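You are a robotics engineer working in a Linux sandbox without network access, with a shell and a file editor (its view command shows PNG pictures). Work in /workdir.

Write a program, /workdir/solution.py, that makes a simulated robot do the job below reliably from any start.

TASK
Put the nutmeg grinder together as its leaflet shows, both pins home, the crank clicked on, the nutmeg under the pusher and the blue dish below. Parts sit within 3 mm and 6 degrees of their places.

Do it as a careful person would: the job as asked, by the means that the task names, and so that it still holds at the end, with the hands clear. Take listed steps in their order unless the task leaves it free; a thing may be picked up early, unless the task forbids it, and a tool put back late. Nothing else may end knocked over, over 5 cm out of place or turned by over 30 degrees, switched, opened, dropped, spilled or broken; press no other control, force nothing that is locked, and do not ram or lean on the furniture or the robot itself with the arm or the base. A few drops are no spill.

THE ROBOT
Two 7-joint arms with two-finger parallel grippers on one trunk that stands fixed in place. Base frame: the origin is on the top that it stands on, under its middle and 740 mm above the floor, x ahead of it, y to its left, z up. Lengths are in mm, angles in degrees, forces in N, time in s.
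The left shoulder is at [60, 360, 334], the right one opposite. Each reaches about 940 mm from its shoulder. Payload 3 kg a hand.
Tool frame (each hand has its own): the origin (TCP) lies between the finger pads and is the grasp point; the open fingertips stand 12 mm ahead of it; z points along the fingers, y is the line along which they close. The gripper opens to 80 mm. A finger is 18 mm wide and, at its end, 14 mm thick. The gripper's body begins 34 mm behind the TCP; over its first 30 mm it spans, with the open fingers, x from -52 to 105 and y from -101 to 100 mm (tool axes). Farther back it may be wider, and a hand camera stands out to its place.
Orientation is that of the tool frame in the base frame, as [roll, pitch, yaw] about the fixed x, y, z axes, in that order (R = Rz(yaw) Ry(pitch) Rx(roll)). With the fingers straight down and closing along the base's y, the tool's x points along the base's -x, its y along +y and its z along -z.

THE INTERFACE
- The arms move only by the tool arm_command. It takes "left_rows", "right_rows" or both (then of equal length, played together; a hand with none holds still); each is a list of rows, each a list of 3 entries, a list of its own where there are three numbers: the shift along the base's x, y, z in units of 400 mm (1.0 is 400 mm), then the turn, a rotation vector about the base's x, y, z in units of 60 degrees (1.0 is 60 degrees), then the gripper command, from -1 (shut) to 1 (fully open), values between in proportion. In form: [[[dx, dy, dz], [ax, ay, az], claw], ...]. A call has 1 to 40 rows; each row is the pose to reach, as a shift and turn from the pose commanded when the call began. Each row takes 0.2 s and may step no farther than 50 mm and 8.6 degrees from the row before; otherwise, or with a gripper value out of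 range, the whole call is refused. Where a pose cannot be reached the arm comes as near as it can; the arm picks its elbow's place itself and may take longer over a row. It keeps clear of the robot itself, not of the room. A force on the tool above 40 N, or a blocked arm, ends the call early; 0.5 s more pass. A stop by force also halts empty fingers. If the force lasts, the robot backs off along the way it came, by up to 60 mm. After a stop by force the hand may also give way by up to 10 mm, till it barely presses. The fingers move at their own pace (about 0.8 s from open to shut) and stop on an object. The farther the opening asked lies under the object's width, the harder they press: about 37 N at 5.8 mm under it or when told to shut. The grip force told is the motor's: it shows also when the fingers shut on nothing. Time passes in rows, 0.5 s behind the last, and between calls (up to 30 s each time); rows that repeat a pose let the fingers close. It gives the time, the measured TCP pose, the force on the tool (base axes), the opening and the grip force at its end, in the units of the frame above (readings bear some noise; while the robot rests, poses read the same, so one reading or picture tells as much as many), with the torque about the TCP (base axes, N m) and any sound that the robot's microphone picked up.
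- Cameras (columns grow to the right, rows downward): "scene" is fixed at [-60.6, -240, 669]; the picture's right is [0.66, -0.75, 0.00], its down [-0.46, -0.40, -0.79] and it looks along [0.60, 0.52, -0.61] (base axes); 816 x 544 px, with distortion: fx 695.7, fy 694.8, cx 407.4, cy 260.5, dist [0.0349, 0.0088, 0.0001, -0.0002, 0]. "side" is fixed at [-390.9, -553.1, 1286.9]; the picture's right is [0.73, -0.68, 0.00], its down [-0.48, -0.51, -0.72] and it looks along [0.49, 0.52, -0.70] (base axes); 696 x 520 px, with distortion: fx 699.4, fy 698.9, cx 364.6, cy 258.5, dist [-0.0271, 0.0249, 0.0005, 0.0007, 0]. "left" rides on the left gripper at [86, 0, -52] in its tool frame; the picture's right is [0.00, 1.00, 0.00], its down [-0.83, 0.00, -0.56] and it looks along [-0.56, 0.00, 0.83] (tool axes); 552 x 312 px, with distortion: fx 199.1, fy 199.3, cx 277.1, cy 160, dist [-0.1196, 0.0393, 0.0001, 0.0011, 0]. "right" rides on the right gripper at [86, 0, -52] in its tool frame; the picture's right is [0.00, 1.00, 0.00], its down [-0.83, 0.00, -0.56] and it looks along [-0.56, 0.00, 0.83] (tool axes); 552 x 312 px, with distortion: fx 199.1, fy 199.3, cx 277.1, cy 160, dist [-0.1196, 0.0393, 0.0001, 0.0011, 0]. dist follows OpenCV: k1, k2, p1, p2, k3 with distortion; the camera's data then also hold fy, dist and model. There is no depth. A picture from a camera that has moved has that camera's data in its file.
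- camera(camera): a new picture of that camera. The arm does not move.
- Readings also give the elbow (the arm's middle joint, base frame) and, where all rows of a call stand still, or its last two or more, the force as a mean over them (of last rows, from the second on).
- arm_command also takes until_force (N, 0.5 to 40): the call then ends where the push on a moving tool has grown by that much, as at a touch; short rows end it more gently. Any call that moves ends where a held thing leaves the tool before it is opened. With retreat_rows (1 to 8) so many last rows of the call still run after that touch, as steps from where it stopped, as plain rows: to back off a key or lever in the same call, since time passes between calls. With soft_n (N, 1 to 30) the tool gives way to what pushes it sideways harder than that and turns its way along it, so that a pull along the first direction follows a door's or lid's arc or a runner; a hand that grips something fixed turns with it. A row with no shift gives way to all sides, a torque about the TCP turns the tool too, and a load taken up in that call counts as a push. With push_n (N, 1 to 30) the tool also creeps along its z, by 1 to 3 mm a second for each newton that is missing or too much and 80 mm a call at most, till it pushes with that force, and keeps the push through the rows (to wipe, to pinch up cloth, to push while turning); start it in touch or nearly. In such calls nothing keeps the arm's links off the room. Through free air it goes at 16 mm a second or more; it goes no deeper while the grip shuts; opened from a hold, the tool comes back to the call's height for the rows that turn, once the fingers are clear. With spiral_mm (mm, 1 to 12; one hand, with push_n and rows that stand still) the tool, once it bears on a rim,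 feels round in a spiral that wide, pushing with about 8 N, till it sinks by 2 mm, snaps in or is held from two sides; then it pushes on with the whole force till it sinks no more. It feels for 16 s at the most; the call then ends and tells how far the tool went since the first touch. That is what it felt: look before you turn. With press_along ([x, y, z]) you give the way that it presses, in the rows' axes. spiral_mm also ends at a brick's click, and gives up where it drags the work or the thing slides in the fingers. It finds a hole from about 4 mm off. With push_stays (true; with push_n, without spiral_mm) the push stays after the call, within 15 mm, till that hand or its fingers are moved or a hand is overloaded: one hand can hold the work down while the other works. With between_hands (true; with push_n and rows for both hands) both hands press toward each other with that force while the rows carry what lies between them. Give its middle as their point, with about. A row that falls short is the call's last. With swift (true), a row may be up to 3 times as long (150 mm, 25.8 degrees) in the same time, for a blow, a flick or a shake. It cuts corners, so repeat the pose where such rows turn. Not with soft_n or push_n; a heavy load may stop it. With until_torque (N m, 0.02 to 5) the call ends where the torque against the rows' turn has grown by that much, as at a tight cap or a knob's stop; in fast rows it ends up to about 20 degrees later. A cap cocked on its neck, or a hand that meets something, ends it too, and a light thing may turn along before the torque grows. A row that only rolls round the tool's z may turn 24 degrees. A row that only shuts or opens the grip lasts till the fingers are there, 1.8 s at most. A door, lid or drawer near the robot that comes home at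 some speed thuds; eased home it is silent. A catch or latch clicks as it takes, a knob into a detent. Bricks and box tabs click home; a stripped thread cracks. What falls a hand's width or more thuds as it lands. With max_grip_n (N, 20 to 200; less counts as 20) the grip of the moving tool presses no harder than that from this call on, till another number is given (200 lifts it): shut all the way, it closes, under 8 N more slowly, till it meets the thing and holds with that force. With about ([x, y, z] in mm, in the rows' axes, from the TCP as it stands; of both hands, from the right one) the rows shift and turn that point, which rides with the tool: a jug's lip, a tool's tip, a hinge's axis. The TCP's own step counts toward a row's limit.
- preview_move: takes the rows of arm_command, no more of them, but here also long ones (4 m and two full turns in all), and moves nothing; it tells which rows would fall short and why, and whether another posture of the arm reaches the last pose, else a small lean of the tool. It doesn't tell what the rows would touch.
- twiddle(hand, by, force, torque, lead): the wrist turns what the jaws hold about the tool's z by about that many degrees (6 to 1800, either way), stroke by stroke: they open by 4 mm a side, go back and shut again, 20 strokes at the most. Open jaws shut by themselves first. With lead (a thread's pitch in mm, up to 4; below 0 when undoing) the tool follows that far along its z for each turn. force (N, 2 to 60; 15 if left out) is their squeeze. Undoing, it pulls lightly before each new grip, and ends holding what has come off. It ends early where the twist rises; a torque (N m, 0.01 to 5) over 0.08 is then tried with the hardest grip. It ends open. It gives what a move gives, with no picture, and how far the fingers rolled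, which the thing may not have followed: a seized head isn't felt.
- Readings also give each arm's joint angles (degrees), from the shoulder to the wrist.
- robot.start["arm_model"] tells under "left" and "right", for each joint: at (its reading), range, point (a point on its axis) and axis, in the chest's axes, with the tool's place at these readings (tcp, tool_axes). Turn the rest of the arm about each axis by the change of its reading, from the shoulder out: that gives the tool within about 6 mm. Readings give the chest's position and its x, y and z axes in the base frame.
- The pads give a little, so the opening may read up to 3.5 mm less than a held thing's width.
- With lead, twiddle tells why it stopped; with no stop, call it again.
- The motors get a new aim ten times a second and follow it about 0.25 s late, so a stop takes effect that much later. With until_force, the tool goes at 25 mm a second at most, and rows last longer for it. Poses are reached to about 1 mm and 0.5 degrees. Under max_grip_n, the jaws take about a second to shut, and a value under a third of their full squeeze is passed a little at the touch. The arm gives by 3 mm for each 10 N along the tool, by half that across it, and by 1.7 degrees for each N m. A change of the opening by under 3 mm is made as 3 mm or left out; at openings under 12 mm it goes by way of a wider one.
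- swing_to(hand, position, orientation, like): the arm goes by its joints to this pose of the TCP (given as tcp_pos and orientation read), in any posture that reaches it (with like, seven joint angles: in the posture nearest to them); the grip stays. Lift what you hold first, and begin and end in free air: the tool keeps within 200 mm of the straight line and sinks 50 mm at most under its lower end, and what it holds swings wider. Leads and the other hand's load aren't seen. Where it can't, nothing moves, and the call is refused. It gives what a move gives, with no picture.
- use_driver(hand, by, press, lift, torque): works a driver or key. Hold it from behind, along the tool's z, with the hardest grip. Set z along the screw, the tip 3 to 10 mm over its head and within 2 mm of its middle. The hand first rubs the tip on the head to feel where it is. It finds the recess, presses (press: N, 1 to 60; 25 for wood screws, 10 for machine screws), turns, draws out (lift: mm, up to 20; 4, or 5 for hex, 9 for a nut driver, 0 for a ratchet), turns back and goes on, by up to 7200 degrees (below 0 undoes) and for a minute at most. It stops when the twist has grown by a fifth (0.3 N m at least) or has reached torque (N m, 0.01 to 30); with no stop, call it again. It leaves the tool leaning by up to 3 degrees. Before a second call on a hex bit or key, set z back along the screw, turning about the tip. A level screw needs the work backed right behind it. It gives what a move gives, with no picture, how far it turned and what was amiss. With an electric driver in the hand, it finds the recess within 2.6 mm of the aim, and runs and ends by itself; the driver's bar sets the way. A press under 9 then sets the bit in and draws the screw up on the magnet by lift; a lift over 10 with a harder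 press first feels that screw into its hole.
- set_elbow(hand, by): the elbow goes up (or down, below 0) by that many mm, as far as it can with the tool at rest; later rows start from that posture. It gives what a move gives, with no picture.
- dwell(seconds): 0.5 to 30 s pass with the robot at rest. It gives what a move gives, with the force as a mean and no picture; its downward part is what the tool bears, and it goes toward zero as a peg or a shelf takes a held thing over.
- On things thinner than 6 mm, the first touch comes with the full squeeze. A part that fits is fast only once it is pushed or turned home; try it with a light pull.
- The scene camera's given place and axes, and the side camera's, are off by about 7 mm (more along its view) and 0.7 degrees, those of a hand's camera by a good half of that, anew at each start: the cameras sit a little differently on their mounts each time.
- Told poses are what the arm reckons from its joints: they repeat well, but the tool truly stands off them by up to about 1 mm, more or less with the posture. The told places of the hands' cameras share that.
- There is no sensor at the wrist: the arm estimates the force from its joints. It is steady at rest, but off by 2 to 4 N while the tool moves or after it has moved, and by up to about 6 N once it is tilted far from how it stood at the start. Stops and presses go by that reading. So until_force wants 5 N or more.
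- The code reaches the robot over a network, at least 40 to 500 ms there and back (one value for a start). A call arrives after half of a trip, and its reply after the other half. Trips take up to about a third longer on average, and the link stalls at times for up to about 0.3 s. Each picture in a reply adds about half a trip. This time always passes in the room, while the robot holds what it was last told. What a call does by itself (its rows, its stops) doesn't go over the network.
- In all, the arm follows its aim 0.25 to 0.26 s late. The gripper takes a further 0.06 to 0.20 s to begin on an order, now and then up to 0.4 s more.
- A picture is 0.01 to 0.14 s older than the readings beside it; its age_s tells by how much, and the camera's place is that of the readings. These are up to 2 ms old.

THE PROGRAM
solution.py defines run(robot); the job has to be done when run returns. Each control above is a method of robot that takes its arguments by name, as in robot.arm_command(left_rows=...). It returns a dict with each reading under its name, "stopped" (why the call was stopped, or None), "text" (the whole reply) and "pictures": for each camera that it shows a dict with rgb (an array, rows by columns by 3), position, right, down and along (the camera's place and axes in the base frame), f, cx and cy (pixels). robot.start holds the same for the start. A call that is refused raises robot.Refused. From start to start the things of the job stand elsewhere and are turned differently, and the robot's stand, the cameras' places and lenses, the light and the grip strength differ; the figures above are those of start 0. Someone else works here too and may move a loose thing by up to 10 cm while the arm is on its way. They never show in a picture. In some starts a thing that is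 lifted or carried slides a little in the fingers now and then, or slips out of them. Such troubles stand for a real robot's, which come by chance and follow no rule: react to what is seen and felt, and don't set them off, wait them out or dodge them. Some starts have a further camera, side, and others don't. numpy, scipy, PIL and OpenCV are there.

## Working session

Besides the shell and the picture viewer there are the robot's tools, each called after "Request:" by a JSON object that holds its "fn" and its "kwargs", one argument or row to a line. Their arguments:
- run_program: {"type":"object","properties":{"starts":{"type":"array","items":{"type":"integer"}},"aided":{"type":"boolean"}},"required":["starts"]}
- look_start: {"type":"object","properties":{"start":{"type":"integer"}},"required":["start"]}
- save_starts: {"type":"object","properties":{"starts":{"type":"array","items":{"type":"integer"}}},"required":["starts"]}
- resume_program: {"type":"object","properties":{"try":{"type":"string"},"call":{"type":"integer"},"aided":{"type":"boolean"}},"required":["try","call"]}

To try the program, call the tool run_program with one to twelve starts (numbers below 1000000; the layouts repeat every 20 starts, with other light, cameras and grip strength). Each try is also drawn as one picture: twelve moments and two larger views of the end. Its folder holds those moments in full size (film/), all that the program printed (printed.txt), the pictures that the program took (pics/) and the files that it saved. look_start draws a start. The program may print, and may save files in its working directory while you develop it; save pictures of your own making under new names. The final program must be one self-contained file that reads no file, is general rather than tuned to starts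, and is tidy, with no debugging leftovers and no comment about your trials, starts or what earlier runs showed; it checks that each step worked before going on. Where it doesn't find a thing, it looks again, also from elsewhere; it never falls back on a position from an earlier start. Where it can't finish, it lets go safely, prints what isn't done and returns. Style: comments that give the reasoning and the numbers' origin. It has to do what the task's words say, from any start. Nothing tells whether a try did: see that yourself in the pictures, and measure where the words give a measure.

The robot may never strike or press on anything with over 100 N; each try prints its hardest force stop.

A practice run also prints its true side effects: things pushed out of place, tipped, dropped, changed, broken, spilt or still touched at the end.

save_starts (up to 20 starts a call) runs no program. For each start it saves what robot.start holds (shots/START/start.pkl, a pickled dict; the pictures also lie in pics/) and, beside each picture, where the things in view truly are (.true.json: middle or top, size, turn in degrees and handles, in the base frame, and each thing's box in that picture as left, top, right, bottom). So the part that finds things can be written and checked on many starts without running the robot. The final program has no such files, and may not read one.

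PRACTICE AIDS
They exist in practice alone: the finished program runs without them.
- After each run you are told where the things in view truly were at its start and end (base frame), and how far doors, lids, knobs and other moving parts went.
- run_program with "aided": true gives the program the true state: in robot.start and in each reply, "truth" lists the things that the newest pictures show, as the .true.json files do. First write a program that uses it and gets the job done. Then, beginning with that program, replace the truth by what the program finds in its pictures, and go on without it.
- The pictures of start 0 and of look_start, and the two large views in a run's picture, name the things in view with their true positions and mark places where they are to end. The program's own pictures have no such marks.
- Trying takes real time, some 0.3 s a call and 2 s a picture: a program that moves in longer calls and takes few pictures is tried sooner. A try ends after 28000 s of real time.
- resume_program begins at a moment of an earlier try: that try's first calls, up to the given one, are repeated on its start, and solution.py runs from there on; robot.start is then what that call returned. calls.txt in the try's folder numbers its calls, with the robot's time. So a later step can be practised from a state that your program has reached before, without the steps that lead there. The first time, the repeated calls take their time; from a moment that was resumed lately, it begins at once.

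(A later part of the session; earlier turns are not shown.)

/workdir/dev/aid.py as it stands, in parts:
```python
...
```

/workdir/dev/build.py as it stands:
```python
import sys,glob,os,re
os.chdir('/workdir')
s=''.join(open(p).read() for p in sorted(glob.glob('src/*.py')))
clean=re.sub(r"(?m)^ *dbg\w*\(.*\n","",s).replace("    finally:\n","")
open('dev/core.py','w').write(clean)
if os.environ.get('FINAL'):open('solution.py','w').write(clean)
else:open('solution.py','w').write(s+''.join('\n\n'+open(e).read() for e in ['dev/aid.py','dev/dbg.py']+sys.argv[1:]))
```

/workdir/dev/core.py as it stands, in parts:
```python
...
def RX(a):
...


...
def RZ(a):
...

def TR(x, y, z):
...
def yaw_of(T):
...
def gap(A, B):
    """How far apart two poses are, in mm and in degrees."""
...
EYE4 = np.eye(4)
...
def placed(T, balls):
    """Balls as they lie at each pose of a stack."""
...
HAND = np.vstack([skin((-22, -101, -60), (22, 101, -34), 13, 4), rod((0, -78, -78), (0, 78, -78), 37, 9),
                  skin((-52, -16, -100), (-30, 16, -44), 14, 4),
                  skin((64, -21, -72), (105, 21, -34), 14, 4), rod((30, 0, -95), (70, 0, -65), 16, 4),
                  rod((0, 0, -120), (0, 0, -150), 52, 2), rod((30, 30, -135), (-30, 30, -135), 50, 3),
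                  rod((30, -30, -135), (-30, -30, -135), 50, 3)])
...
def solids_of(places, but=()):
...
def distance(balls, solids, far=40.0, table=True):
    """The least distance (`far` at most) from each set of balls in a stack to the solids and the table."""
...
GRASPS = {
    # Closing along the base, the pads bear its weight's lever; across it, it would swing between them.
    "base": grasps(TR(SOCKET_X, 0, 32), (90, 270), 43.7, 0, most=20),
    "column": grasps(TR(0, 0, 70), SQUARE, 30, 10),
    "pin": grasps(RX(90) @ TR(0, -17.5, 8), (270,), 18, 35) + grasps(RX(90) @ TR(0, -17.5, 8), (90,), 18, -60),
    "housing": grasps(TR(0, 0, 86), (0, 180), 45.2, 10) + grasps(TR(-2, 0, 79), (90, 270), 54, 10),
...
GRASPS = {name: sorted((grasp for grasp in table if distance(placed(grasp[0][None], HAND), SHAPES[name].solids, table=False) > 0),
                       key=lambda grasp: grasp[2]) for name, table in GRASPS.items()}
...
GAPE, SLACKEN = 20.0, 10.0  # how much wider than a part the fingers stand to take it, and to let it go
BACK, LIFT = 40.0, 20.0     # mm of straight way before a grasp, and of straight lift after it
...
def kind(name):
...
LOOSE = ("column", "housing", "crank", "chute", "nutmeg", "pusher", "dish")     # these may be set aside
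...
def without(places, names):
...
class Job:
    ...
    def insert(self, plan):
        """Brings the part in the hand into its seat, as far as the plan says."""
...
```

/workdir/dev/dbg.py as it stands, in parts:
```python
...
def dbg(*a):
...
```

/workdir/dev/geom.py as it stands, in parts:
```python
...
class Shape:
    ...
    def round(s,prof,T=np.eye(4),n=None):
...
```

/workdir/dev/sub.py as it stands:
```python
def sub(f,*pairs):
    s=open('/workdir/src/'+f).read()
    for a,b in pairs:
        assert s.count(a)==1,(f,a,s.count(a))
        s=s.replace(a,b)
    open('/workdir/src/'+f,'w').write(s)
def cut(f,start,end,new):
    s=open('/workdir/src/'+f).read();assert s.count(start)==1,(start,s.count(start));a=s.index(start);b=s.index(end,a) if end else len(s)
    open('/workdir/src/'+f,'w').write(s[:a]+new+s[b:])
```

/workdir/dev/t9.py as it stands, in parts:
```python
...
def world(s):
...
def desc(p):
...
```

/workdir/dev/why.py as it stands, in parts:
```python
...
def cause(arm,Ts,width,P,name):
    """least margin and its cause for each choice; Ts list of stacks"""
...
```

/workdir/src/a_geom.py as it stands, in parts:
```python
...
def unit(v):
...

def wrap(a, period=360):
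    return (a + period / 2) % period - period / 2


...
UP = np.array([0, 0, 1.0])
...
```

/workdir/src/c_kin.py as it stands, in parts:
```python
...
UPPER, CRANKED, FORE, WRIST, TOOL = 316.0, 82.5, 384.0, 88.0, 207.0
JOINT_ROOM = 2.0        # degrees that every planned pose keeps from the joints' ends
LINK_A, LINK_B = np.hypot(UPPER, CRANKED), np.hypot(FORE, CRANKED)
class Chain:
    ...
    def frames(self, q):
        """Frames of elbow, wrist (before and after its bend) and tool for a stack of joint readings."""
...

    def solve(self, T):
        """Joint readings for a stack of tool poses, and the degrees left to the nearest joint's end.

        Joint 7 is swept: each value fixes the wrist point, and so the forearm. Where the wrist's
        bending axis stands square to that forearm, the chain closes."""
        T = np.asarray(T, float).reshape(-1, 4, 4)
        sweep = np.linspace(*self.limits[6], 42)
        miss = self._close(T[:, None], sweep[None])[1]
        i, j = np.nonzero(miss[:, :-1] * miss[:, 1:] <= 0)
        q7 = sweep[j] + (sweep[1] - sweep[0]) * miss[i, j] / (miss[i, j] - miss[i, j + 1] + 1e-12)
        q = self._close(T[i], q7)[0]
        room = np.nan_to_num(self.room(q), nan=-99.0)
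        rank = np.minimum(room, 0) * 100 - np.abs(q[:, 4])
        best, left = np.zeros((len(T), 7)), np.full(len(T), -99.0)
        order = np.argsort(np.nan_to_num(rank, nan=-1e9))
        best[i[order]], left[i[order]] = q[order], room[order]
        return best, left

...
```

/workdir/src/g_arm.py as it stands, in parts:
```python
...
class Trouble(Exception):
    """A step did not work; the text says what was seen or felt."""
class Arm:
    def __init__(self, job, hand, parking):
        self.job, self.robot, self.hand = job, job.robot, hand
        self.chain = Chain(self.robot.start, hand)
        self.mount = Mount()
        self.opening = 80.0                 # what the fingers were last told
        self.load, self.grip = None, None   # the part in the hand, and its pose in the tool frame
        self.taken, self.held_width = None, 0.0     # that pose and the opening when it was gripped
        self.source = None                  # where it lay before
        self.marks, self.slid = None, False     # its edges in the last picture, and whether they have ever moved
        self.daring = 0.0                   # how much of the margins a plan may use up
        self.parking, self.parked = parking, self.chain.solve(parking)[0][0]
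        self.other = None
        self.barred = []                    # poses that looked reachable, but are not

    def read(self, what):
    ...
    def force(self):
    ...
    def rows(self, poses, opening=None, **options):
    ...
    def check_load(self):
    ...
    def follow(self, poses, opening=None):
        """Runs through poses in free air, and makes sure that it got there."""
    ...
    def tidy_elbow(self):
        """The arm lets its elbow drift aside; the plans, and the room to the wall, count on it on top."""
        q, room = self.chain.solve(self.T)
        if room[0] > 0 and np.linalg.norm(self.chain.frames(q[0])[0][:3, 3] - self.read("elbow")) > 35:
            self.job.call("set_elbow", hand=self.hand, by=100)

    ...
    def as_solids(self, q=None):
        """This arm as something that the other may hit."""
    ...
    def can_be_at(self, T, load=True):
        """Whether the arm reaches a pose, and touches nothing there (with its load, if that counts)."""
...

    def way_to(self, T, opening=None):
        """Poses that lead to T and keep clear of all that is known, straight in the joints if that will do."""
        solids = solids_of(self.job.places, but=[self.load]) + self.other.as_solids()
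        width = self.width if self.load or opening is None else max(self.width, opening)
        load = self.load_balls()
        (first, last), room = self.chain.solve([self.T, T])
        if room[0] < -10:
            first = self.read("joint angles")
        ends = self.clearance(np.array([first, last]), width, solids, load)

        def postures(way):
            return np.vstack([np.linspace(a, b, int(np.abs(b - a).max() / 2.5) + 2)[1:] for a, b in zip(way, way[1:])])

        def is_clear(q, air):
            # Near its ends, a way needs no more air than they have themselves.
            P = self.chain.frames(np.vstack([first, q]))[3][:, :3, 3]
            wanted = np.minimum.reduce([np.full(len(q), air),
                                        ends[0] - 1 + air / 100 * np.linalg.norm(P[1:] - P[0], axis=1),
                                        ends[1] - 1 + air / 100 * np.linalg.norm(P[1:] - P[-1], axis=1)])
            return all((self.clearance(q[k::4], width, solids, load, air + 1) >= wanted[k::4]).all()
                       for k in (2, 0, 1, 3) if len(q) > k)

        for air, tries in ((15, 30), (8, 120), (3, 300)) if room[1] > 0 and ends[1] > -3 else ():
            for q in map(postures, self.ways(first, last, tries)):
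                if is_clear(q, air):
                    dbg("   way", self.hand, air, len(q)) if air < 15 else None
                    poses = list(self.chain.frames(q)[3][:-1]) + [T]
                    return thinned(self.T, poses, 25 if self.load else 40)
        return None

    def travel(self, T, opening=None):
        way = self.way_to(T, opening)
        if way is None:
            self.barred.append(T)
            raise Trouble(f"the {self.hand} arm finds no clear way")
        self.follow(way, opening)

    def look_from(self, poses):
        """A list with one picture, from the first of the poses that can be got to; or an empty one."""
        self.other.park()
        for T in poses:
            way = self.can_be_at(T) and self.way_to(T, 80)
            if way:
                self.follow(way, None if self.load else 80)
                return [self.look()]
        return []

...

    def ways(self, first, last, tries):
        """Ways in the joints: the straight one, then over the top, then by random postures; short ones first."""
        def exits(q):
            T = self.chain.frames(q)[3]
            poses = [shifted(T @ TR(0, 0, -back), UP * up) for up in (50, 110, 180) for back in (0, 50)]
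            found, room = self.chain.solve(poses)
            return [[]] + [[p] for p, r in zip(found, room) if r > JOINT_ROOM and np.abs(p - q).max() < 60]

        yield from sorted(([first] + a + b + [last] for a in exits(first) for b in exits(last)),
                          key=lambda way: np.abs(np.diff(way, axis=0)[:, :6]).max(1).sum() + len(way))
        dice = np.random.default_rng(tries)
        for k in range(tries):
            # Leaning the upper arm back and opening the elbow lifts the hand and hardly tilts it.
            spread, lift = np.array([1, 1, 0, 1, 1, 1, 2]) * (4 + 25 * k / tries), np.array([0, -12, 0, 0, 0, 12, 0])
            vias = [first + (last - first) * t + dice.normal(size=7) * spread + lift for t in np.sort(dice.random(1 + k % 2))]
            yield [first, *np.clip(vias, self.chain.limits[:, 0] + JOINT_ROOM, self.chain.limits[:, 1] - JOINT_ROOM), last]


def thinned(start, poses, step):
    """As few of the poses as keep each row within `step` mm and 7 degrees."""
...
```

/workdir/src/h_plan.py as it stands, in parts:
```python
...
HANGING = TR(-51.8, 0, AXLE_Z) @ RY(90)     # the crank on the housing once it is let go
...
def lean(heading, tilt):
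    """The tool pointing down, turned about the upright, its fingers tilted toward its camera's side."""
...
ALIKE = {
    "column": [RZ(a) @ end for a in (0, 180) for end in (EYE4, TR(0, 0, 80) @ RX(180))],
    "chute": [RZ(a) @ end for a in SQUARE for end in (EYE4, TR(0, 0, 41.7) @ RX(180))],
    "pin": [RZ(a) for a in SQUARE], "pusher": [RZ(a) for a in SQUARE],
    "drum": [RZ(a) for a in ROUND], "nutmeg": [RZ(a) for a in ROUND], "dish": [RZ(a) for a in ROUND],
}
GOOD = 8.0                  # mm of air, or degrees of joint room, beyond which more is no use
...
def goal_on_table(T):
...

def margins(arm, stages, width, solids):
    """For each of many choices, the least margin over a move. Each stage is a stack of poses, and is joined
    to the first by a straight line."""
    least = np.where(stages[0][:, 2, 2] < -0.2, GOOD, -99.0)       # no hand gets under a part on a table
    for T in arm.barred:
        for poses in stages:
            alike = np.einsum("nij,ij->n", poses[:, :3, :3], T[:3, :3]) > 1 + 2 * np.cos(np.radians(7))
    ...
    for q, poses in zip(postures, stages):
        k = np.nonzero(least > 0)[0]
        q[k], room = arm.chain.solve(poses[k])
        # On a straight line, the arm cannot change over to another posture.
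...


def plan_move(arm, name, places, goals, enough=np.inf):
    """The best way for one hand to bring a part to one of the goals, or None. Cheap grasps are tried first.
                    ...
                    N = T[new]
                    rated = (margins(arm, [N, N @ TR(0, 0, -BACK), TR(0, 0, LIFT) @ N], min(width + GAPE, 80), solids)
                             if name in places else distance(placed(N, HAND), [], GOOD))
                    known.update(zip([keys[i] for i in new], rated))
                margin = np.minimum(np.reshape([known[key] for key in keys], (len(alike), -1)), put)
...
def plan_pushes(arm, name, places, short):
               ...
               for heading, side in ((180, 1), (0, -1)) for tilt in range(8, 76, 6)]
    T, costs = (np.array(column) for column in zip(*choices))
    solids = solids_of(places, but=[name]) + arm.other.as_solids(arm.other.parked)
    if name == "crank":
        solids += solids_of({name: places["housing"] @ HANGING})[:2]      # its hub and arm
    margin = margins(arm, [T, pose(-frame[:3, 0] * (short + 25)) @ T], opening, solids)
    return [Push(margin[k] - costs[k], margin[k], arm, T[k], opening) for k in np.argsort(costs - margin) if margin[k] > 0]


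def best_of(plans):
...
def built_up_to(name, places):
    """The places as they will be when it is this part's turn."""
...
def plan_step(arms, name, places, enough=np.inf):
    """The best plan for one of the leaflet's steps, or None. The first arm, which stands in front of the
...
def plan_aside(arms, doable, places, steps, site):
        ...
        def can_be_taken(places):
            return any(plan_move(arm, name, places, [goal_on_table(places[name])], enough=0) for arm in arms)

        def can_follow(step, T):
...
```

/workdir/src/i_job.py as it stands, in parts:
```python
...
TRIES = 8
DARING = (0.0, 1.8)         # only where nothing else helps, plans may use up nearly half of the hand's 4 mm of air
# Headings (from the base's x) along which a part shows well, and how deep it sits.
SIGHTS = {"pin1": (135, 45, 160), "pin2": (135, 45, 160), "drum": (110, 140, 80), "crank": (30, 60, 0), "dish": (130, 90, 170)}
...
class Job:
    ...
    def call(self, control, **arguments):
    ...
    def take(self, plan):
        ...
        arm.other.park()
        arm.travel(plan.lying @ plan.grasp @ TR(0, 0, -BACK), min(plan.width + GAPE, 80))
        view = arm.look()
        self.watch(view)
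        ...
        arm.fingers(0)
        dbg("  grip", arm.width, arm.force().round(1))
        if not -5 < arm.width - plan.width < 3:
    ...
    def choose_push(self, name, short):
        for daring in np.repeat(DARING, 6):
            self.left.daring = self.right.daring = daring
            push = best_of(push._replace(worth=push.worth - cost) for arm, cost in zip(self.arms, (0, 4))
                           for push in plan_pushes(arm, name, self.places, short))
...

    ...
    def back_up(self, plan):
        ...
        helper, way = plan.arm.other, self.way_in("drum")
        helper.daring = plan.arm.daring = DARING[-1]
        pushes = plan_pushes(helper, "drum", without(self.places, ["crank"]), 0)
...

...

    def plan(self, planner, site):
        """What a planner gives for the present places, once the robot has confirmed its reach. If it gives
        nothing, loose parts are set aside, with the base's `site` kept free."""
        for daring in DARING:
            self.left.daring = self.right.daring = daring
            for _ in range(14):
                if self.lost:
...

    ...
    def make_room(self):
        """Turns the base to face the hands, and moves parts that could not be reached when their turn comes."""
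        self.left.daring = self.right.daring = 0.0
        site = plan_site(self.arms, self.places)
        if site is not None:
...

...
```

View /workdir/runs/046_start13/film.png

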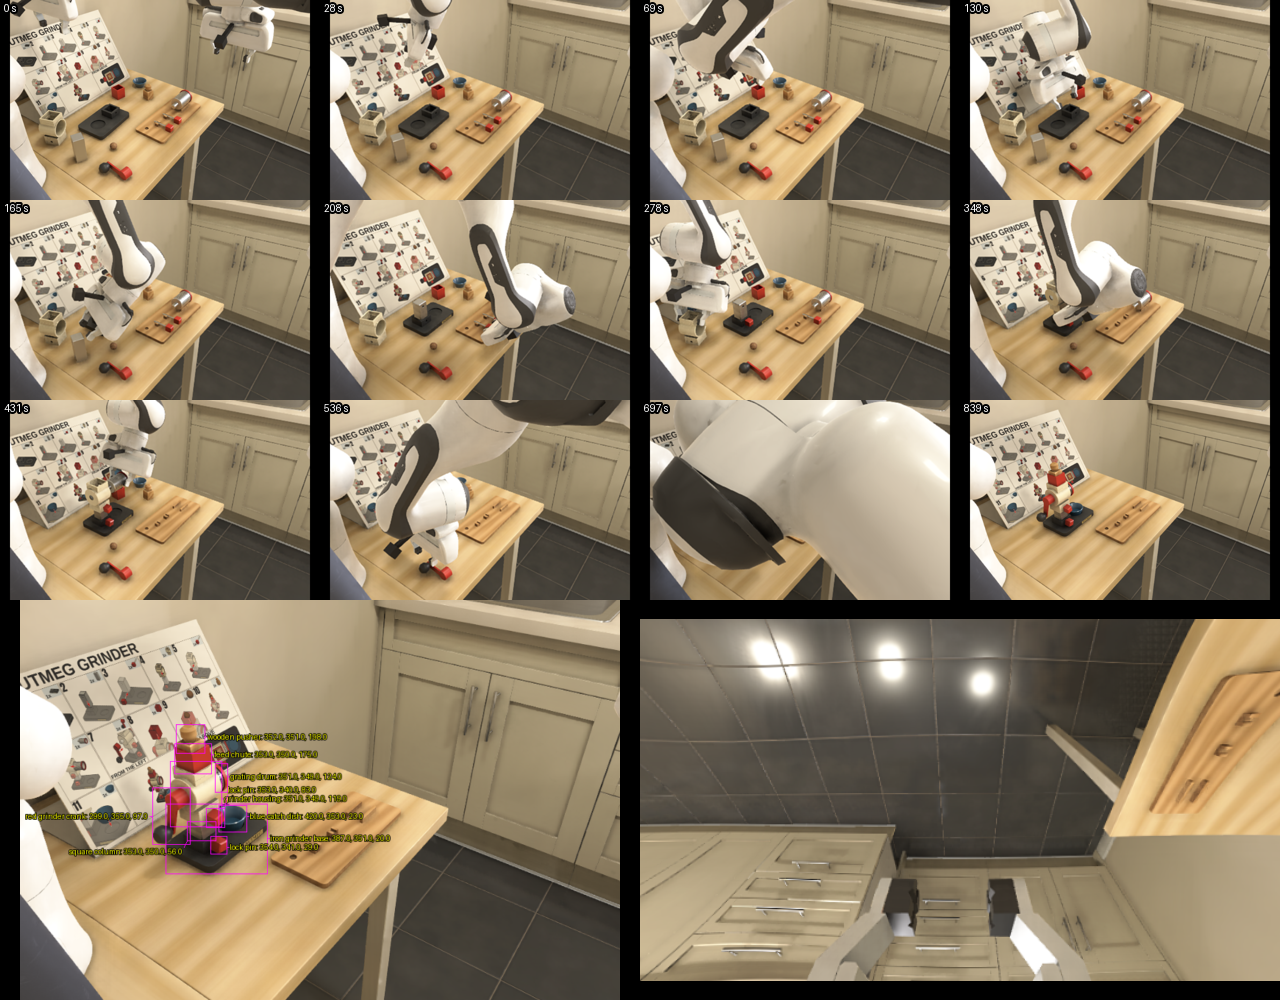

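```bash
cd /workdir; cp -r src bak/src_046; cat dev/t9.py; cat dev/t33.py; cat dev/res.py | head -30
```

```text
from t5 import *
import time,types
def world(s):
    P=truth_places([t for t in pickle.load(open(C[s][0]+'/truth.pkl','rb')) if t['centre'][0]>100]);P['housing']=P['housing']@TR(2,0,0)
    st=pickle.load(open(f'/workdir/shots/{s}/start.pkl','rb'));job=types.SimpleNamespace(robot=types.SimpleNamespace(start=st),reply=st,places=P)
    L,R=Arm(job,'left',PARKING['left']),Arm(job,'right',PARKING['right']);L.other,R.other=R,L
    return P,L,R
def desc(p):
    if not p:return 'NONE'
    T=p.goal.pose@p.grasp;t=np.degrees(np.arccos(-T[2,2].clip(-1,1)))
    return "R"*(p.arm.hand=="right")+f"{p.margin:.0f}/t{t:.0f}"+(f"/s{p.goal.short}" if p.goal.cost and p.goal.short else'')
def sim(s,P,L,R):
    t=time.time();A=(L,R);S=plan_site(A,P);o=[f'{s} {time.time()-t:.0f}s base {P["base"][:2,3].round()} {yaw_of(P["base"]):.0f}']
    def fix(doable,site,tag):
        for _ in range(5):
            if doable(P):return True
            t=time.time();p=plan_aside(A,doable,P,list(SEATS),site);o.append(f'[{tag}: {p and p.name} {desc(p)} {p and p.goal.pose[:2,3].round()} {time.time()-t:.0f}s]')
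            if not p:return False
            P[p.name]=p.goal.pose
    if S is not None and fix(lambda P:plan_shift(A,'base',S,P),S,'base'):
        o.append(f'-> {S[:2,3].round()} {yaw_of(S):.0f} {desc(plan_shift(A,"base",S,P))}');P['base']=S
    for n in SEATS:fix(lambda P:lack(A,[n],P)<UNDOABLE,P['base'],n)
    for n in SEATS:
        st=built_up_to(n,P);p=plan_step(A,n,st);o.append(n[:4]+' '+desc(p))
    print(' '.join(o),flush=True)
if __name__=='__main__':
  for s in map(int,sys.argv[1:]):sim(s,*world(s))
from why import *
for s,name in ((18,'housing'),(13,'housing'),(8,'crank')):
    P,L,R=world(s);Q=without(P,[n for n in LOOSE if n!=name]+['base'])
    tab=GRASPS[kind(name)];G=np.array([g[0] for g in tab]);w=max(g[1] for g in tab);T=P[name]@G;ok=T[:,2,2]<-.2;T=T[ok]
    for sw in (0,-110,-80,-50,50,80,110):
        L.chain.swivel=sw
        c=cause(L,[T,T@TR(0,0,-BACK),TR(0,0,LIFT)@T],min(w+GAPE,80),Q,name);o=sorted(range(len(T)),key=lambda j:-c[j][0])[:3]
        q,r=L.chain.solve(T[o[0]]);print(s,sw,[(round(np.degrees(np.arccos(-T[j][2,2].clip(-1,1)))),f'{c[j][0]:.0f} {c[j][1]}') for j in o],q[0].round(),L.chain.frames(q[0])[0][:3,3].round(),gap(L.chain.frames(q[0])[3],T[o[0]])[0].round(2))
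# python3 dev/res.py RUN_START CALL  -> dev/state.py with resumed(robot)
import sys,pickle,glob,os,numpy as np
r,s=sys.argv[1].split('_');n=int(sys.argv[2]);d=f'/workdir/runs/{int(r):03d}_start{s}'
st=pickle.load(open(f'/workdir/shots/{int(s)%20}/start.pkl','rb'))
if os.path.exists(d+'/states.pkl'):
    S=pickle.load(open(d+'/states.pkl','rb'));x=S.get(n+1,S[n])
    for a,b in zip(x['arms'],S[n]['arms']):a['opening']=b['opening']
    x['job']['calls']=n
else:
    L=[l for l in pickle.load(open(d+'/log.pkl','rb')) if int(l[0].split()[0])<=n];tag,pic,tool,w,places,ld,grip,fix=L[-1]
    W=np.diag(1/np.array([.2,.2,.3,.06,.06,.06])**2);fx=sorted({tuple(l[7]) for l in L[12:]},key=lambda f:f!=tuple(fix));hand=sys.argv[3]
    arms=[dict(mount=dict(fix=np.array(f),kept=np.array(f),weight=W)) for f in fx];arms[0].update(load=ld,grip=grip,taken=grip,held_width=w,opening=0.)
    x=dict(job=dict(places=places,calls=n),arms=arms if hand=='left' else arms[::-1])
x['model']=st['arm_model']
open('/workdir/dev/state.py','w').write(f"""STATE=pickle.loads(bytes.fromhex('{pickle.dumps(x).hex()}'))
def resumed(robot):
    robot.start.setdefault('arm_model',STATE['model']);robot.start.setdefault('chest position',[0,0,334])
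    j=Job(robot);vars(j).update(STATE['job'])
    for a,b in zip(j.arms,STATE['arms']):
        b=dict(b);vars(a.mount).update(b.pop('mount'));vars(a).update(b)
    return j
""")
```

```bash
cd /workdir; python3 - <<'E'
import sys; sys.path.insert(0,'/workdir/dev')
from sub import *
cut('c_kin.py','    def solve(self, T):',None,'''    def solve(self, T, swivel=0):
        """Joint readings for a stack of tool poses, and the degrees left to the nearest joint's end. `swivel`
        turns the elbow aside, about the line from shoulder to wrist.

        Joint 7 is swept: each value fixes the wrist point, and so the forearm. Where the wrist's
        bending axis stands square to that forearm, the chain closes."""
        T = np.asarray(T, float).reshape(-1, 4, 4)
        sweep = np.linspace(*self.limits[6], 42)
        miss = self._close(T[:, None], sweep[None], swivel)[1]
        i, j = np.nonzero(miss[:, :-1] * miss[:, 1:] <= 0)
        q7 = sweep[j] + (sweep[1] - sweep[0]) * miss[i, j] / (miss[i, j] - miss[i, j + 1] + 1e-12)
        q = self._close(T[i], q7, swivel)[0]
        # The elbow is straight at 27 degrees (its two offsets), which ends the reach before its limit does.
        room = np.minimum(np.minimum(q - self.limits[:, 0], self.limits[:, 1] - q).min(1), q[:, 3] - 35)
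        if not swivel:      # by rows alone, the arm would not roll its forearm over and bend its wrist backward
            room = np.minimum.reduce([room, 125 - np.abs(q[:, 4]), q[:, 5] - 5])
        room = np.nan_to_num(room, nan=-99.0)
        rank = np.minimum(room - JOINT_ROOM * bool(swivel), 0) * 100 - np.abs(q[:, 4])
        best, left = np.zeros((len(T), 7)), np.full(len(T), -99.0)
        order = np.argsort(np.nan_to_num(rank, nan=-1e9))
        best[i[order]], left[i[order]] = q[order], room[order]
        return best, left

    def _close(self, T, q7, swivel):
        a = np.radians(self.sign * q7)[..., None]
        z = T[..., :3, 2] + 0 * a
        x = T[..., :3, 0] * np.cos(a) - T[..., :3, 1] * np.sin(a)
        y = T[..., :3, 1] * np.cos(a) + T[..., :3, 0] * np.sin(a)
        w = T[..., :3, 3] - TOOL * z + WRIST * x - self.shoulder
        d = np.linalg.norm(w, axis=-1)
        with np.errstate(invalid="ignore"):
            lift = np.arccos((d * d + LINK_A ** 2 - LINK_B ** 2) / (2 * d * LINK_A))
            bend = np.arccos((d * d - LINK_A ** 2 - LINK_B ** 2) / (2 * LINK_A * LINK_B))
        q1, q3 = np.arctan2(w[..., 1], w[..., 0]), 0 * d
        q2 = np.arccos(w[..., 2] / d) - lift - np.arctan2(CRANKED, UPPER)
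        q4 = bend + np.arctan2(CRANKED, UPPER) + np.arctan2(CRANKED, FORE)
        upper, fore = (np.stack([np.sin(b) * np.cos(q1), np.sin(b) * np.sin(q1), np.cos(b)], -1) for b in (q2, q2 + q4))
        side = np.stack([-np.sin(q1), np.cos(q1), 0 * q1], -1)
        if swivel:
            axis, b = unit(w), np.radians(swivel)
            upper, fore, side = (v + np.cross(axis, v * np.sin(b) + np.cross(axis, v) * (1 - np.cos(b))) for v in (upper, fore, side))
            # The upper arm may count as leaning forward or back; the way that needs less of joint 1 is taken.
            ahead = np.where(upper[..., :1] < 0, -1, 1)
            level = unit(np.cross(UP, upper)) * ahead
            q1, q2 = np.arctan2(-level[..., 0], level[..., 1]), ahead[..., 0] * np.arccos(upper[..., 2])
            q3 = angle_about(upper, level, side)
        s = self.sign
        q = np.degrees(np.stack([s * q1, q2, s * q3, q4, s * angle_about(fore, side, y), angle_about(y, fore, z), 0 * d], -1))
        q[..., 6] = q7
        return q, (fore * y).sum(-1)
''')
sub('a_geom.py',('def wrap(a','''def angle_about(axis, u, v):
    """The angle (radians) from u to v about an axis that is square to both."""
    return np.arctan2((np.cross(u, v) * axis).sum(-1), (u * v).sum(-1))


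def wrap(a'''))
E
python3 dev/build.py; cat dev/why.py | head -30
```

```text
from t9 import *
import collections
def cause(arm,Ts,width,P,name):
    """least margin and its cause for each choice; Ts list of stacks"""
    n=len(Ts[0]);out=[(99,'')]*n
    def upd(v,c):
        for i in range(n):
            if v[i]<out[i][0]:out[i]=(v[i],c if isinstance(c,str) else c[i])
    for s,T in enumerate(Ts):
        q,room=arm.chain.solve(T);lim=np.minimum(q-arm.chain.limits[:,0],arm.chain.limits[:,1]-q)
        upd(room-JOINT_ROOM,['noIK' if r<=-99 else f'q{l.argmin()+1}' if l.min()<=r+1e-6 else 'qx' for r,l in zip(room,lim)])
        ok=room>0;H=placed(T,HAND);F=placed(T,finger_balls(width));LK=arm.links(q)
        groups={k:solids_of({k:v}) for k,v in P.items() if k!=name};groups['other']=arm.other.as_solids(arm.other.parked);groups['table']=[]
        if 'leaflet' in groups:groups['wall']=groups['leaflet'][1:];groups['leaflet']=groups['leaflet'][:1]
        for k,S in groups.items():
            tb=k=='table';upd(distance(H,S,table=tb),'H-'+k);upd(4*distance(F,S,table=tb),'F-'+k);upd(np.where(ok,distance(LK,S,table=tb),99),'L-'+k)
        upd(distance(H,arm.pedestals(),table=False),'H-ped')
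    return out
def why(arm,name,P,top=4):
    tab=[g for g in GRASPS[kind(name)] if distance(placed(g[0][None],HAND),SHAPES[name].solids,table=False)[0]>0];G=np.array([g[0] for g in tab]);w=max(g[1] for g in tab)
    al=P[name]@np.array(ALIKE.get(kind(name),[EYE4]));T=(al[:,None]@G).reshape(-1,4,4)
    pick=cause(arm,[T,T@TR(0,0,-BACK),TR(0,0,LIFT)@T],min(w+GAPE,80),P,name);pick=[(m,c) if S[2,2]<-.2 else(-99,'up') for (m,c),S in zip(pick,T)]
    bp=[max(pick[j::len(G)]) for j in range(len(G))]
    put=[max(x) for x in zip(*[cause(arm,[g.pose@G,pose(entry(g))@g.pose@G,g.pose@G@TR(0,0,-BACK)],w+SLACKEN,P,name) for g in goals_for(name,P)])]
    t=lambda j:round(np.degrees(np.arccos(-(P[name]@G[j])[2,2].clip(-1,1))))
    f=lambda x:f'{x[0]:.0f} {x[1]}'
    print(' ',arm.hand,name,P[name][:2,3].round(),'pick:',[(j,t(j),f(bp[j])) for j in sorted(range(len(G)),key=lambda j:-bp[j][0])[:top]])
    print('      put:',[(j,t(j),f(put[j])) for j in sorted(range(len(G)),key=lambda j:-put[j][0])[:top]])
    print('      both:',[(j,t(j),f(bp[j]),f(put[j])) for j in sorted(range(len(G)),key=lambda j:-min(bp[j][0],put[j][0]))[:top]])
if __name__=='__main__':
```

```bash
cd /workdir/dev; export OMP_NUM_THREADS=1 OPENBLAS_NUM_THREADS=1; sed -i 's/def cause(arm,Ts,width,P,name):/def cause(arm,Ts,width,P,name,sw=0):/; s/q,room=arm.chain.solve(T);lim/q,room=arm.chain.solve(T,sw);lim/' why.py; cat > t33.py <<'E'
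from why import *
for s,name in ((18,'housing'),(13,'housing'),(8,'crank')):
    P,L,R=world(s);Q=without(P,[n for n in LOOSE if n!=name]+['base'])
    tab=GRASPS[kind(name)];G=np.array([g[0] for g in tab]);w=max(g[1] for g in tab);T=P[name]@G;ok=T[:,2,2]<-.2;T=T[ok]
    for sw in (0,-80,-60,-40,-20,-10,10,20,40,60,80):
        c=cause(L,[T,T@TR(0,0,-BACK),TR(0,0,LIFT)@T],min(w+GAPE,80),Q,name,sw);o=sorted(range(len(T)),key=lambda j:-c[j][0])[:2]
        q,r=L.chain.solve(T[o[0]],sw);print(s,sw,[(round(np.degrees(np.arccos(-T[j][2,2].clip(-1,1)))),f'{c[j][0]:.0f} {c[j][1]}') for j in o],q[0].round(),L.chain.frames(q[0])[0][:3,3].round(),gap(L.chain.frames(q[0])[3],T[o[0]])[0].round(2))
E
python3 t33.py
```

```text
18 0 [(40, '-7 q4'), (40, '-7 q4')] [-79.  -9.  -0. 178.  51.  46.  14.] [ 65. 391. 659.] 0.05
18 -80 [(40, '-5 q4'), (40, '-5 q4')] [ -30.  -74. -113.  175.  -69.   66.   91.] [-249.  271.  390.] 0.09
18 -60 [(40, '-7 q4'), (40, '-7 q4')] [ -23.  -56. -107.  177.  -54.   49.  -99.] [-224.  324.  493.] 0.02
18 -40 [(40, '-7 q4'), (40, '-7 q4')] [  30.  -46. -122.  151.  165.  -32. -115.] [-125.  550.  524.] 0.02
18 -20 [(0, '-1 q4'), (40, '-7 q4')] [  48.  -20.  -87.  173.  112.  -21. -101.] [ 53. 491. 633.] 0.01
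18 -10 [(45, '-6 q4'), (45, '-6 q4')] [ -28.  -11.  -60.  177.   39.   44. -161.] [  7. 413. 652.] 0.0
18 10 [(40, '-6 q4'), (40, '-6 q4')] [  54.   13. -130.  176.   60.   54.    8.] [122. 381. 654.] 0.05
18 20 [(40, '-5 q4'), (40, '-5 q4')] [  37.   21. -109.  175.   67.   63. -176.] [176. 369. 639.] 0.05
18 40 [(35, '-6 q4'), (35, '-6 q4')] [  37.   40.  -99.  176.   79.   76. -178.] [263. 308. 584.] 0.04
18 60 [(35, '-5 q4'), (35, '-5 q4')] [ 35.  59. -91. 176.  87.  94.   0.] [329. 274. 498.] 0.04
18 80 [(35, '-5 q4'), (35, '-5 q4')] [ 35.  78. -85. 176.  94. 113.   0.] [361. 247. 393.] 0.0
13 0 [(35, '-1 q4'), (35, '-1 q4')] [ -19.   -5.   -0.  173.    1.   47. -180.] [110. 377. 656.] 0.01
13 -80 [(20, '-5 q4'), (20, '-5 q4')] [ 35. -77. -98. 176. -82.  89.  50.] [-146.  606.  393.] 0.08
13 -60 [(20, '-6 q4'), (20, '-6 q4')] [ 37. -58. -92. 177. -74.  71.  46.] [-106.  588.  498.] 0.05
13 -40 [(25, '-5 q4'), (25, '-5 q4')] [ 41. -39. -86. 176. -57.  57.  38.] [-32. 551. 582.] 0.03
13 -20 [(5, '1 q6'), (35, '-0 q4')] [-87.  20.  85. 170. 126. -22.  71.] [149. 468. 629.] 0.0
13 -10 [(5, '3 q5'), (0, '0 q4')] [-71.  11.  63. 165. 150. -18.  42.] [161. 427. 637.] 0.03
13 10 [(5, '4 q5'), (10, '0 q5')] [  33.   11.  -63.  165. -149.  -18.  -40.] [181. 369. 637.] 0.01
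13 20 [(5, '1 q6'), (35, '-0 q4')] [  49.   20.  -85.  170. -125.  -22.  -69.] [196. 328. 629.] 0.01
13 40 [(35, '1 H-leaflet'), (30, '-1 q4')] [ 88.  39. -87. 169.  49.  65. -35.] [150. 159. 576.] 0.07
13 60 [(35, '1 H-leaflet'), (30, '1 q4')] [ 90.  59. -82. 167.  62.  81. -45.] [144.  84. 487.] 0.07
13 80 [(30, '2 q4'), (35, '1 H-leaflet')] [-83. -78. 100. 169.  74.  96. -51.] [104.  40. 385.] 0.04
8 0 [(36, '-3 q4'), (30, '-7 q4')] [ -2.  12.  -0. 173.  35.  31.  -5.] [206. 366. 626.] 0.12
8 -80 [(36, '2 q4'), (30, '-1 H-ped')] [  56.  -76. -121.  168.  -82.   81.   69.] [-58. 663. 367.] 0.05
8 -60 [(36, '1 q4'), (30, '-2 q4')] [  67.  -59. -121.  169.  -73.   63.   65.] [  9. 657. 460.] 0.05
8 -40 [(36, '-1 q4'), (18, '-2 q6')] [  80.  -41. -124.  171.  -59.   45.   57.] [ 86. 612. 540.] 0.02
8 -20 [(18, '8 q6'), (24, '1 q5')] [-37.  31.  37. 158. 146. -15.  67.] [264. 450. 572.] 0.07
8 -10 [(36, '-5 q4'), (12, '-5 q5')] [-50.  15.  36. 175.   7.  27.  13.] [191. 442. 621.] 0.04
8 10 [(18, '7 q6'), (24, '1 q6')] [  -2.   27.  -19.  160. -132.  -17.  -37.] [273. 396. 579.] 0.08
8 20 [(18, '2 q6'), (36, '-0 q4')] [  14.   30.  -36.  165. -112.  -22.  -58.] [280. 356. 575.] 0.02
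8 40 [(36, '2 q4'), (30, '-2 q4')] [ 80.  41. -63. 168.  74.  65. -30.] [172. 141. 549.] 0.06
8 60 [(36, '3 q4'), (30, '-1 H-ped')] [-89. -59. 114. 168.  83.  84. -33.] [130.  71. 469.] 0.02
8 80 [(36, '3 q4'), (30, '-1 H-ped')] [-80. -77. 114. 167.  90. 102. -34.] [ 82.  36. 372.] 0.02
```

```bash
cd /workdir/dev; export OMP_NUM_THREADS=1 OPENBLAS_NUM_THREADS=1; cat > t34.py <<'E'
from why import *
s,name=18,'housing'
P,L,R=world(s);Q=without(P,[n for n in LOOSE if n!=name]+['base']);print(P[name][:2,3],yaw_of(P[name]),P['leaflet'][:2,3],yaw_of(P['leaflet']))
tab=GRASPS[kind(name)];G=np.array([g[0] for g in tab]);w=max(g[1] for g in tab);T=P[name]@G;ok=T[:,2,2]<-.95;T=T[ok]
for sw in (-26,-22,-19,-16,-13,-10,-7,7,10,14,18):
    c=cause(L,[T,T@TR(0,0,-BACK),TR(0,0,LIFT)@T],min(w+GAPE,80),Q,name,sw);o=sorted(range(len(T)),key=lambda j:-c[j][0])[:5]
    q,r=L.chain.solve(T[o[0]],sw);print(s,sw,[(round(np.degrees(np.arccos(-T[j][2,2].clip(-1,1)))),round(yaw_of(T[j])),f'{c[j][0]:.0f} {c[j][1]}') for j in o],q[0].round(),L.chain.frames(q[0])[1][:3,3].round())
E
python3 t34.py
```

```text
[160.55429192 519.74135922] -39.0 [438.  484.5] 0.0
18 -26 [(0, -129, '-2 q4'), (5, -129, '-4 q6'), (15, -129, '-10 H-leaflet'), (5, -129, '-10 q4'), (10, 51, '-15 H-leaflet')] [ 47. -25. -87. 174. 105. -26. -94.] [231. 471. 286.]
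18 -22 [(0, -129, '-2 q4'), (5, -129, '-5 L-leaflet'), (5, -129, '-11 q4'), (10, 51, '-15 H-leaflet'), (5, -39, '-17 H-leaflet')] [ 48. -21. -87. 174. 109. -23. -98.] [235. 476. 286.]
18 -19 [(0, -129, '-1 q4'), (5, -129, '-11 q4'), (15, -39, '-12 H-leaflet'), (15, 141, '-12 H-leaflet'), (5, -129, '-12 L-leaflet')] [  49.  -19.  -87.  173.  114.  -20. -103.] [238. 482. 286.]
18 -16 [(0, -129, '1 H-ped'), (5, -129, '-11 q4'), (15, -39, '-13 q5'), (15, 141, '-13 q5'), (10, 51, '-15 H-leaflet')] [  50.  -16.  -89.  171.  119.  -18. -109.] [242. 491. 286.]
18 -13 [(0, -129, '1 H-ped'), (5, -129, '-11 q4'), (10, -39, '-14 H-leaflet'), (10, 141, '-14 H-leaflet'), (10, 51, '-15 H-leaflet')] [  53.  -13.  -94.  169.  127.  -16. -118.] [245. 504. 286.]
18 -10 [(0, -129, '-8 L-leaflet'), (5, -129, '-11 q4'), (15, -39, '-12 H-leaflet'), (15, 141, '-12 H-leaflet'), (10, 51, '-15 H-leaflet')] [  60.  -10. -102.  167.  138.  -15. -131.] [247. 524. 286.]
18 -7 [(15, -129, '-10 H-leaflet'), (5, -129, '-12 q4'), (10, -39, '-14 H-leaflet'), (10, 141, '-14 H-leaflet'), (10, 51, '-15 H-leaflet')] [ -76.   17.   24.  153.  164.  -28. -167.] [261. 614. 257.]
18 7 [(10, -129, '-7 q5'), (15, -129, '-10 H-leaflet'), (10, 51, '-15 H-leaflet'), (5, -129, '-16 q4'), (5, -39, '-17 H-leaflet')] [ -31.   14.  -30.  156. -167.  -23. -203.] [205. 632. 269.]
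18 10 [(15, -129, '-10 H-leaflet'), (5, -129, '-11 q4'), (10, 51, '-15 H-leaflet'), (5, -39, '-17 H-leaflet'), (5, 141, '-17 H-leaflet')] [ -28.   18.  -33.  153. -164.  -28. -205.] [213. 646. 258.]
18 14 [(15, -129, '-11 q4'), (5, -129, '-11 q4'), (10, -129, '-14 q4'), (10, 51, '-15 H-leaflet'), (5, -39, '-17 H-leaflet')] [  90.   19. -132.  182.   31.   30.  -24.] [172. 480. 300.]
18 18 [(0, -129, '-6 L-wall'), (15, -129, '-10 q4'), (5, -129, '-11 q4'), (10, -129, '-13 q4'), (10, 51, '-15 H-leaflet')] [  14.   18.  -92.  172. -115.  -19.   90.] [ 90. 576. 286.]
```

View /workdir/shots/18/pics/000_scene.png

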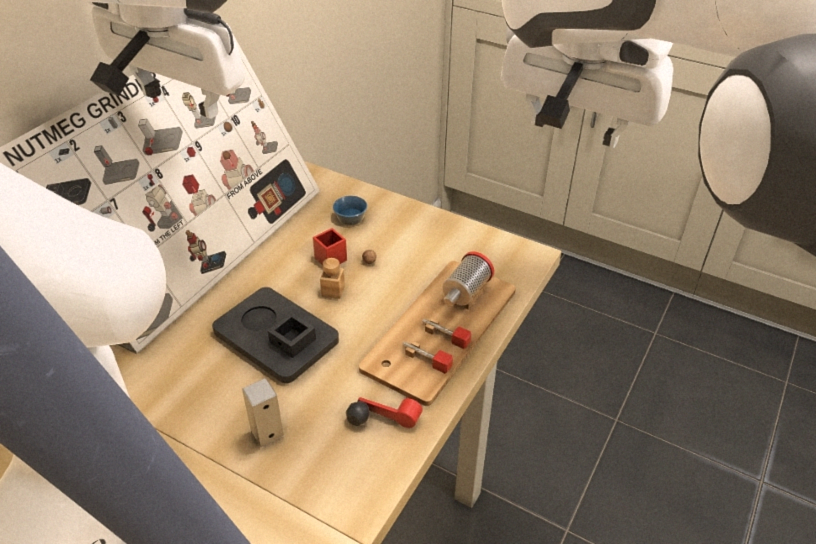

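```bash
cd /workdir; python3 - <<'E'
import sys; sys.path.insert(0,'/workdir/dev')
from sub import *
sub('g_arm.py',
("""        self.daring = 0.0                   # how much of the margins a plan may use up
""","""        self.daring = 0.0                   # how much of the margins a plan may use up
        self.swivels = (0,)                 # how far aside a plan may turn the elbow to take a part
        self.swivel = 0                     # how far aside it is now
"""),
("        if room[0] > 0 and np.linalg.norm(self.chain","        if not self.swivel and room[0] > 0 and np.linalg.norm(self.chain"),
("""    def way_to(self, T, opening=None):
        \"\"\"Poses that lead to T""","""    def way_to(self, T, opening=None, swivel=0):
        \"\"\"Postures that lead to T"""),
("""        (first, last), room = self.chain.solve([self.T, T])
        if room[0] < -10:
            first = self.read("joint angles")
""","""        (first,), (room,) = self.chain.solve(self.T)
        if self.swivel or room < -10:
            first = self.read("joint angles")
        (last,), (room,) = self.chain.solve(T, swivel)
"""),
("if room[1] > 0 and ends[1] > -3 else ():","if room > 0 and ends[1] > -3 else ():"),
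("self.ways(first, last, tries)):","self.ways(first, last, swivel, tries)):"),
("""                    poses = list(self.chain.frames(q)[3][:-1]) + [T]
                    return thinned(self.T, poses, 25 if self.load else 40)
        return None

    def travel(self, T, opening=None):
        way = self.way_to(T, opening)
        if way is None:
            self.barred.append(T)
            raise Trouble(f"the {self.hand} arm finds no clear way")
        self.follow(way, opening)
""","""                    return q
        return None

    def go(self, way, T, opening=None, swivel=0):
        \"\"\"Goes through postures to T. Rows leave the posture to the arm, so to and from an odd one it goes by its
        joints, 15 degrees at a time.\"\"\"
        poses = list(self.chain.frames(way)[3][:-1]) + [T]
        if not (swivel or self.swivel):
            return self.follow(thinned(self.T, poses, 25 if self.load else 40), opening)
        self.swivel = swivel or self.swivel
        self.rows([self.T], opening)
        for q, S in list(zip(way, poses))[::-6][::-1]:
            reply = self.job.call("swing_to", hand=self.hand, position=S[:3, 3].tolist(), like=q.tolist(),
                                  orientation=Rotation.from_matrix(S[:3, :3]).as_euler("xyz", degrees=True).tolist())
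            dbg("   swing", q.round(), (self.read("joint angles") - q).round(), np.round(gap(self.T, S), 1), reply["time"])
            self.check_load()
            if reply["stopped"] or np.abs(self.read("joint angles") - q)[3:].max() > 25:
                raise Trouble(f"the {self.hand} arm did not get into its posture")
        self.swivel = swivel

    def travel(self, T, opening=None, swivel=0):
        way = self.way_to(T, opening, swivel)
        if way is None:
            self.barred.append(T)
            raise Trouble(f"the {self.hand} arm finds no clear way")
        self.go(way, T, opening, swivel)
"""),
("""            way = self.can_be_at(T) and self.way_to(T, 80)
            if way:
                self.follow(way, None if self.load else 80)
""","""            way = self.way_to(T, 80) if self.can_be_at(T) else None
            if way is not None:
                self.go(way, T, None if self.load else 80)
"""),
("def ways(self, first, last, tries):","def ways(self, first, last, swivel, tries):"),
("        def exits(q):","        def exits(q, swivel):"),
("found, room = self.chain.solve(poses)","found, room = self.chain.solve(poses, swivel)"),
("for a in exits(first) for b in exits(last))","for a in exits(first, self.swivel) for b in exits(last, swivel))"),
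)
sub('h_plan.py',
("def margins(arm, stages, width, solids):","def margins(arm, stages, width, solids, swivel=0):"),
("arm.chain.solve(poses[k])","arm.chain.solve(poses[k], swivel)"),
("""def plan_move(arm,""","""def plan_takes(arm, T, width, solids):
    \"\"\"For a stack of grasps, the margin, and the elbow's swivel that gives it; an odd posture counts a quarter.\"\"\"
    stages = [T, T @ TR(0, 0, -BACK), TR(0, 0, LIFT) @ T]
    rated = np.array([margins(arm, stages, min(width + GAPE, 80), solids, swivel) / (4 if swivel else 1) for swivel in arm.swivels])
    return rated.max(0), np.array(arm.swivels)[rated.argmax(0)]


def plan_move(arm,"""),
("""                    rated = (margins(arm, [N, N @ TR(0, 0, -BACK), TR(0, 0, LIFT) @ N], min(width + GAPE, 80), solids)
                             if name in places else distance(placed(N, HAND), [], GOOD))
""","""                    rated = plan_takes(arm, N, width, solids)[0] if name in places else distance(placed(N, HAND), [], GOOD)
"""),
("""    T, costs = (np.array(column) for column in zip(*choices))
    solids = solids_of(places, but=[name]) + arm.other.as_solids(arm.other.parked)
    if name == "crank":
        solids += solids_of({name: places["housing"] @ HANGING})[:2]      # its hub and arm
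""","""    solids = solids_of(places, but=[name]) + arm.other.as_solids(arm.other.parked)
    if name == "crank":     # it swings lightly, so the back of a finger will do too
        choices += [(frame @ TR(13.8, 0, 0) @ RX(roll) @ RZ(aslant) @ TR(-13.8, 0, 0) @ lean(180 - 90 * side, 0) @ TR(0, 14.5 * side, -6),
                     abs(aslant) / 20) for roll in range(-75, 76, 10) for aslant in (-30, -15, 0, 15, 30) for side in (1, -1)]
        solids += solids_of({name: places["housing"] @ HANGING})[:2]      # its hub and arm
    T, costs = (np.array(column) for column in zip(*choices))
"""),
)
sub('i_job.py',
("""DARING = (0.0, 1.8)         # only where nothing else helps, plans may use up nearly half of the hand's 4 mm of air
""","""# Only where nothing else helps may plans use up nearly half of the hand's 4 mm of air, and then also turn the
# elbow aside. Close to its own foot, the arm gains reach so, above all with its forearm rolled over.
RESORTS = ((0.0, (0,)), (1.8, (0,)), (1.8, (0, 10, -10, 15, -15, 20, -20, 60)))
"""),
("""        arm.travel(plan.lying @ plan.grasp @ TR(0, 0, -BACK), min(plan.width + GAPE, 80))
""","""        T = plan.lying @ plan.grasp
        swivel = plan_takes(arm, T[None], plan.width, solids_of(self.places, but=[name]))[1][0]
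        arm.travel(T @ TR(0, 0, -BACK), min(plan.width + GAPE, 80), swivel)
"""),
("""        for daring in np.repeat(DARING, 6):
            self.left.daring = self.right.daring = daring
""","""        for resort in [0] * 6 + [1] * 6:
            self.dare(resort)
"""),
("helper.daring = plan.arm.daring = DARING[-1]","self.dare(1)"),
("""        for daring in DARING:
            self.left.daring = self.right.daring = daring
""","""        for resort in range(len(RESORTS)):
            self.dare(resort)
"""),
("        self.left.daring = self.right.daring = 0.0\n","        self.dare(0)\n"),
("    def plan(self, planner, site):","""    def dare(self, resort):
        for arm in self.arms:
            arm.daring, arm.swivels = RESORTS[resort]

    def plan(self, planner, site):"""),
('''        dbg("  grip", arm.width, arm.force().round(1))''','''        dbg("  grip", arm.width, arm.force().round(1), arm.read("joint angles"))'''),
)
E
python3 dev/build.py; cd dev; export OMP_NUM_THREADS=1 OPENBLAS_NUM_THREADS=1; python3 - <<'E'
s=open('t9.py').read()
s=s.replace("""        for _ in range(5):
            if doable(P):return True
""","""        for r in RESORTS:
            for a in A:a.daring,a.swivels=r
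            if fix1(doable,site,tag):return True
    def fix1(doable,site,tag):
        for _ in range(5):
            if doable(P):return True
""").replace("st=built_up_to(n,P);p=plan_step(A,n,st);o.append(n[:4]+' '+desc(p))","""st=built_up_to(n,P)
        for k,r in enumerate(RESORTS):
            for a in A:a.daring,a.swivels=r
            p=plan_step(A,n,st)
            if p:break
        o.append(n[:4]+' '+desc(p)+'!'*k)""")
open('t9.py','w').write(s)
E
(python3 t9.py 8 & python3 t9.py 18; wait)
```

```text
18 44s base [346. 347.] 81 -> [346. 347.] 15 R8/t5 [housing: None NONE None 0s] [housing: None NONE None 0s] [housing: None NONE None 1s] colu 8/t45 pin1 6/t50 hous NONE!! pin2 6/t55/s8 drum 8/t35 cran R6/t60 chut 8/t25 nutm 2/t15 push 8/t20 dish 1/t30
8 57s base [445. 473.] -7 [column: housing 7/t55 [551. 350.] 2s] [crank: None NONE None 2s] [crank: None NONE None 2s] [crank: None NONE None 2s] colu 8/t60 pin1 6/t50 hous 8/t10 pin2 6/t55/s8 drum 8/t35 cran NONE!! chut 8/t5 nutm 4/t10 push 7/t5 dish 1/t30
```

```bash
cd /workdir; python3 - <<'E'
import sys; sys.path.insert(0,'/workdir/dev')
from sub import *
sub('h_plan.py',
("""            return any(plan_move(arm, name, places, [goal_on_table(places[name])], enough=0) for arm in arms)
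""","""            table, solids = GRASPS[name], solids_of(places, but=[name])
            return any(plan_takes(arm, places[name] @ alike @ [G for G, w, _ in table if w == width], width, solids)[0].max() > 0
                       for arm in arms for alike in ALIKE.get(name, [EYE4]) for width in {grasp[1] for grasp in table})
"""))
E
python3 dev/build.py; cd dev; export OMP_NUM_THREADS=1 OPENBLAS_NUM_THREADS=1; (python3 t9.py 8 & python3 t9.py 18; wait)
```

```text
18 42s base [346. 347.] 81 -> [346. 347.] 15 R8/t5 [housing: None NONE None 0s] [housing: None NONE None 0s] [housing: housing 1/t0 [491. 250.] 5s] colu 8/t45 pin1 6/t50 hous 8/t30 pin2 6/t55/s8 drum 8/t35 cran R6/t60 chut 8/t25 nutm 2/t15 push 8/t20 dish 1/t30
8 56s base [445. 473.] -7 [column: housing 7/t55 [551. 350.] 2s] [crank: column 4/t50 [487. 349.] 2s] [crank: None NONE None 64s] [crank: None NONE None 62s] [crank: crank 1/t12 [336. 279.] 6s] colu 5/t5 pin1 6/t50 hous 8/t10 pin2 6/t55/s8 drum 8/t35 cran R4/t60 chut 8/t5 nutm 4/t10 push 7/t5 dish 1/t30
```

```bash
cd /workdir; python3 dev/build.py; grep -n "RESORTS\|def can_be_taken" solution.py | head; ls runs | tail -3
```

```text
1425:        def can_be_taken(places):
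1487:RESORTS = ((0.0, (0,)), (1.8, (0,)), (1.8, (0, 10, -10, 15, -15, 20, -20, 60)))
1914:            arm.daring, arm.swivels = RESORTS[resort]
1919:        for resort in range(len(RESORTS)):
046_start19
046_start2
046_start7
```

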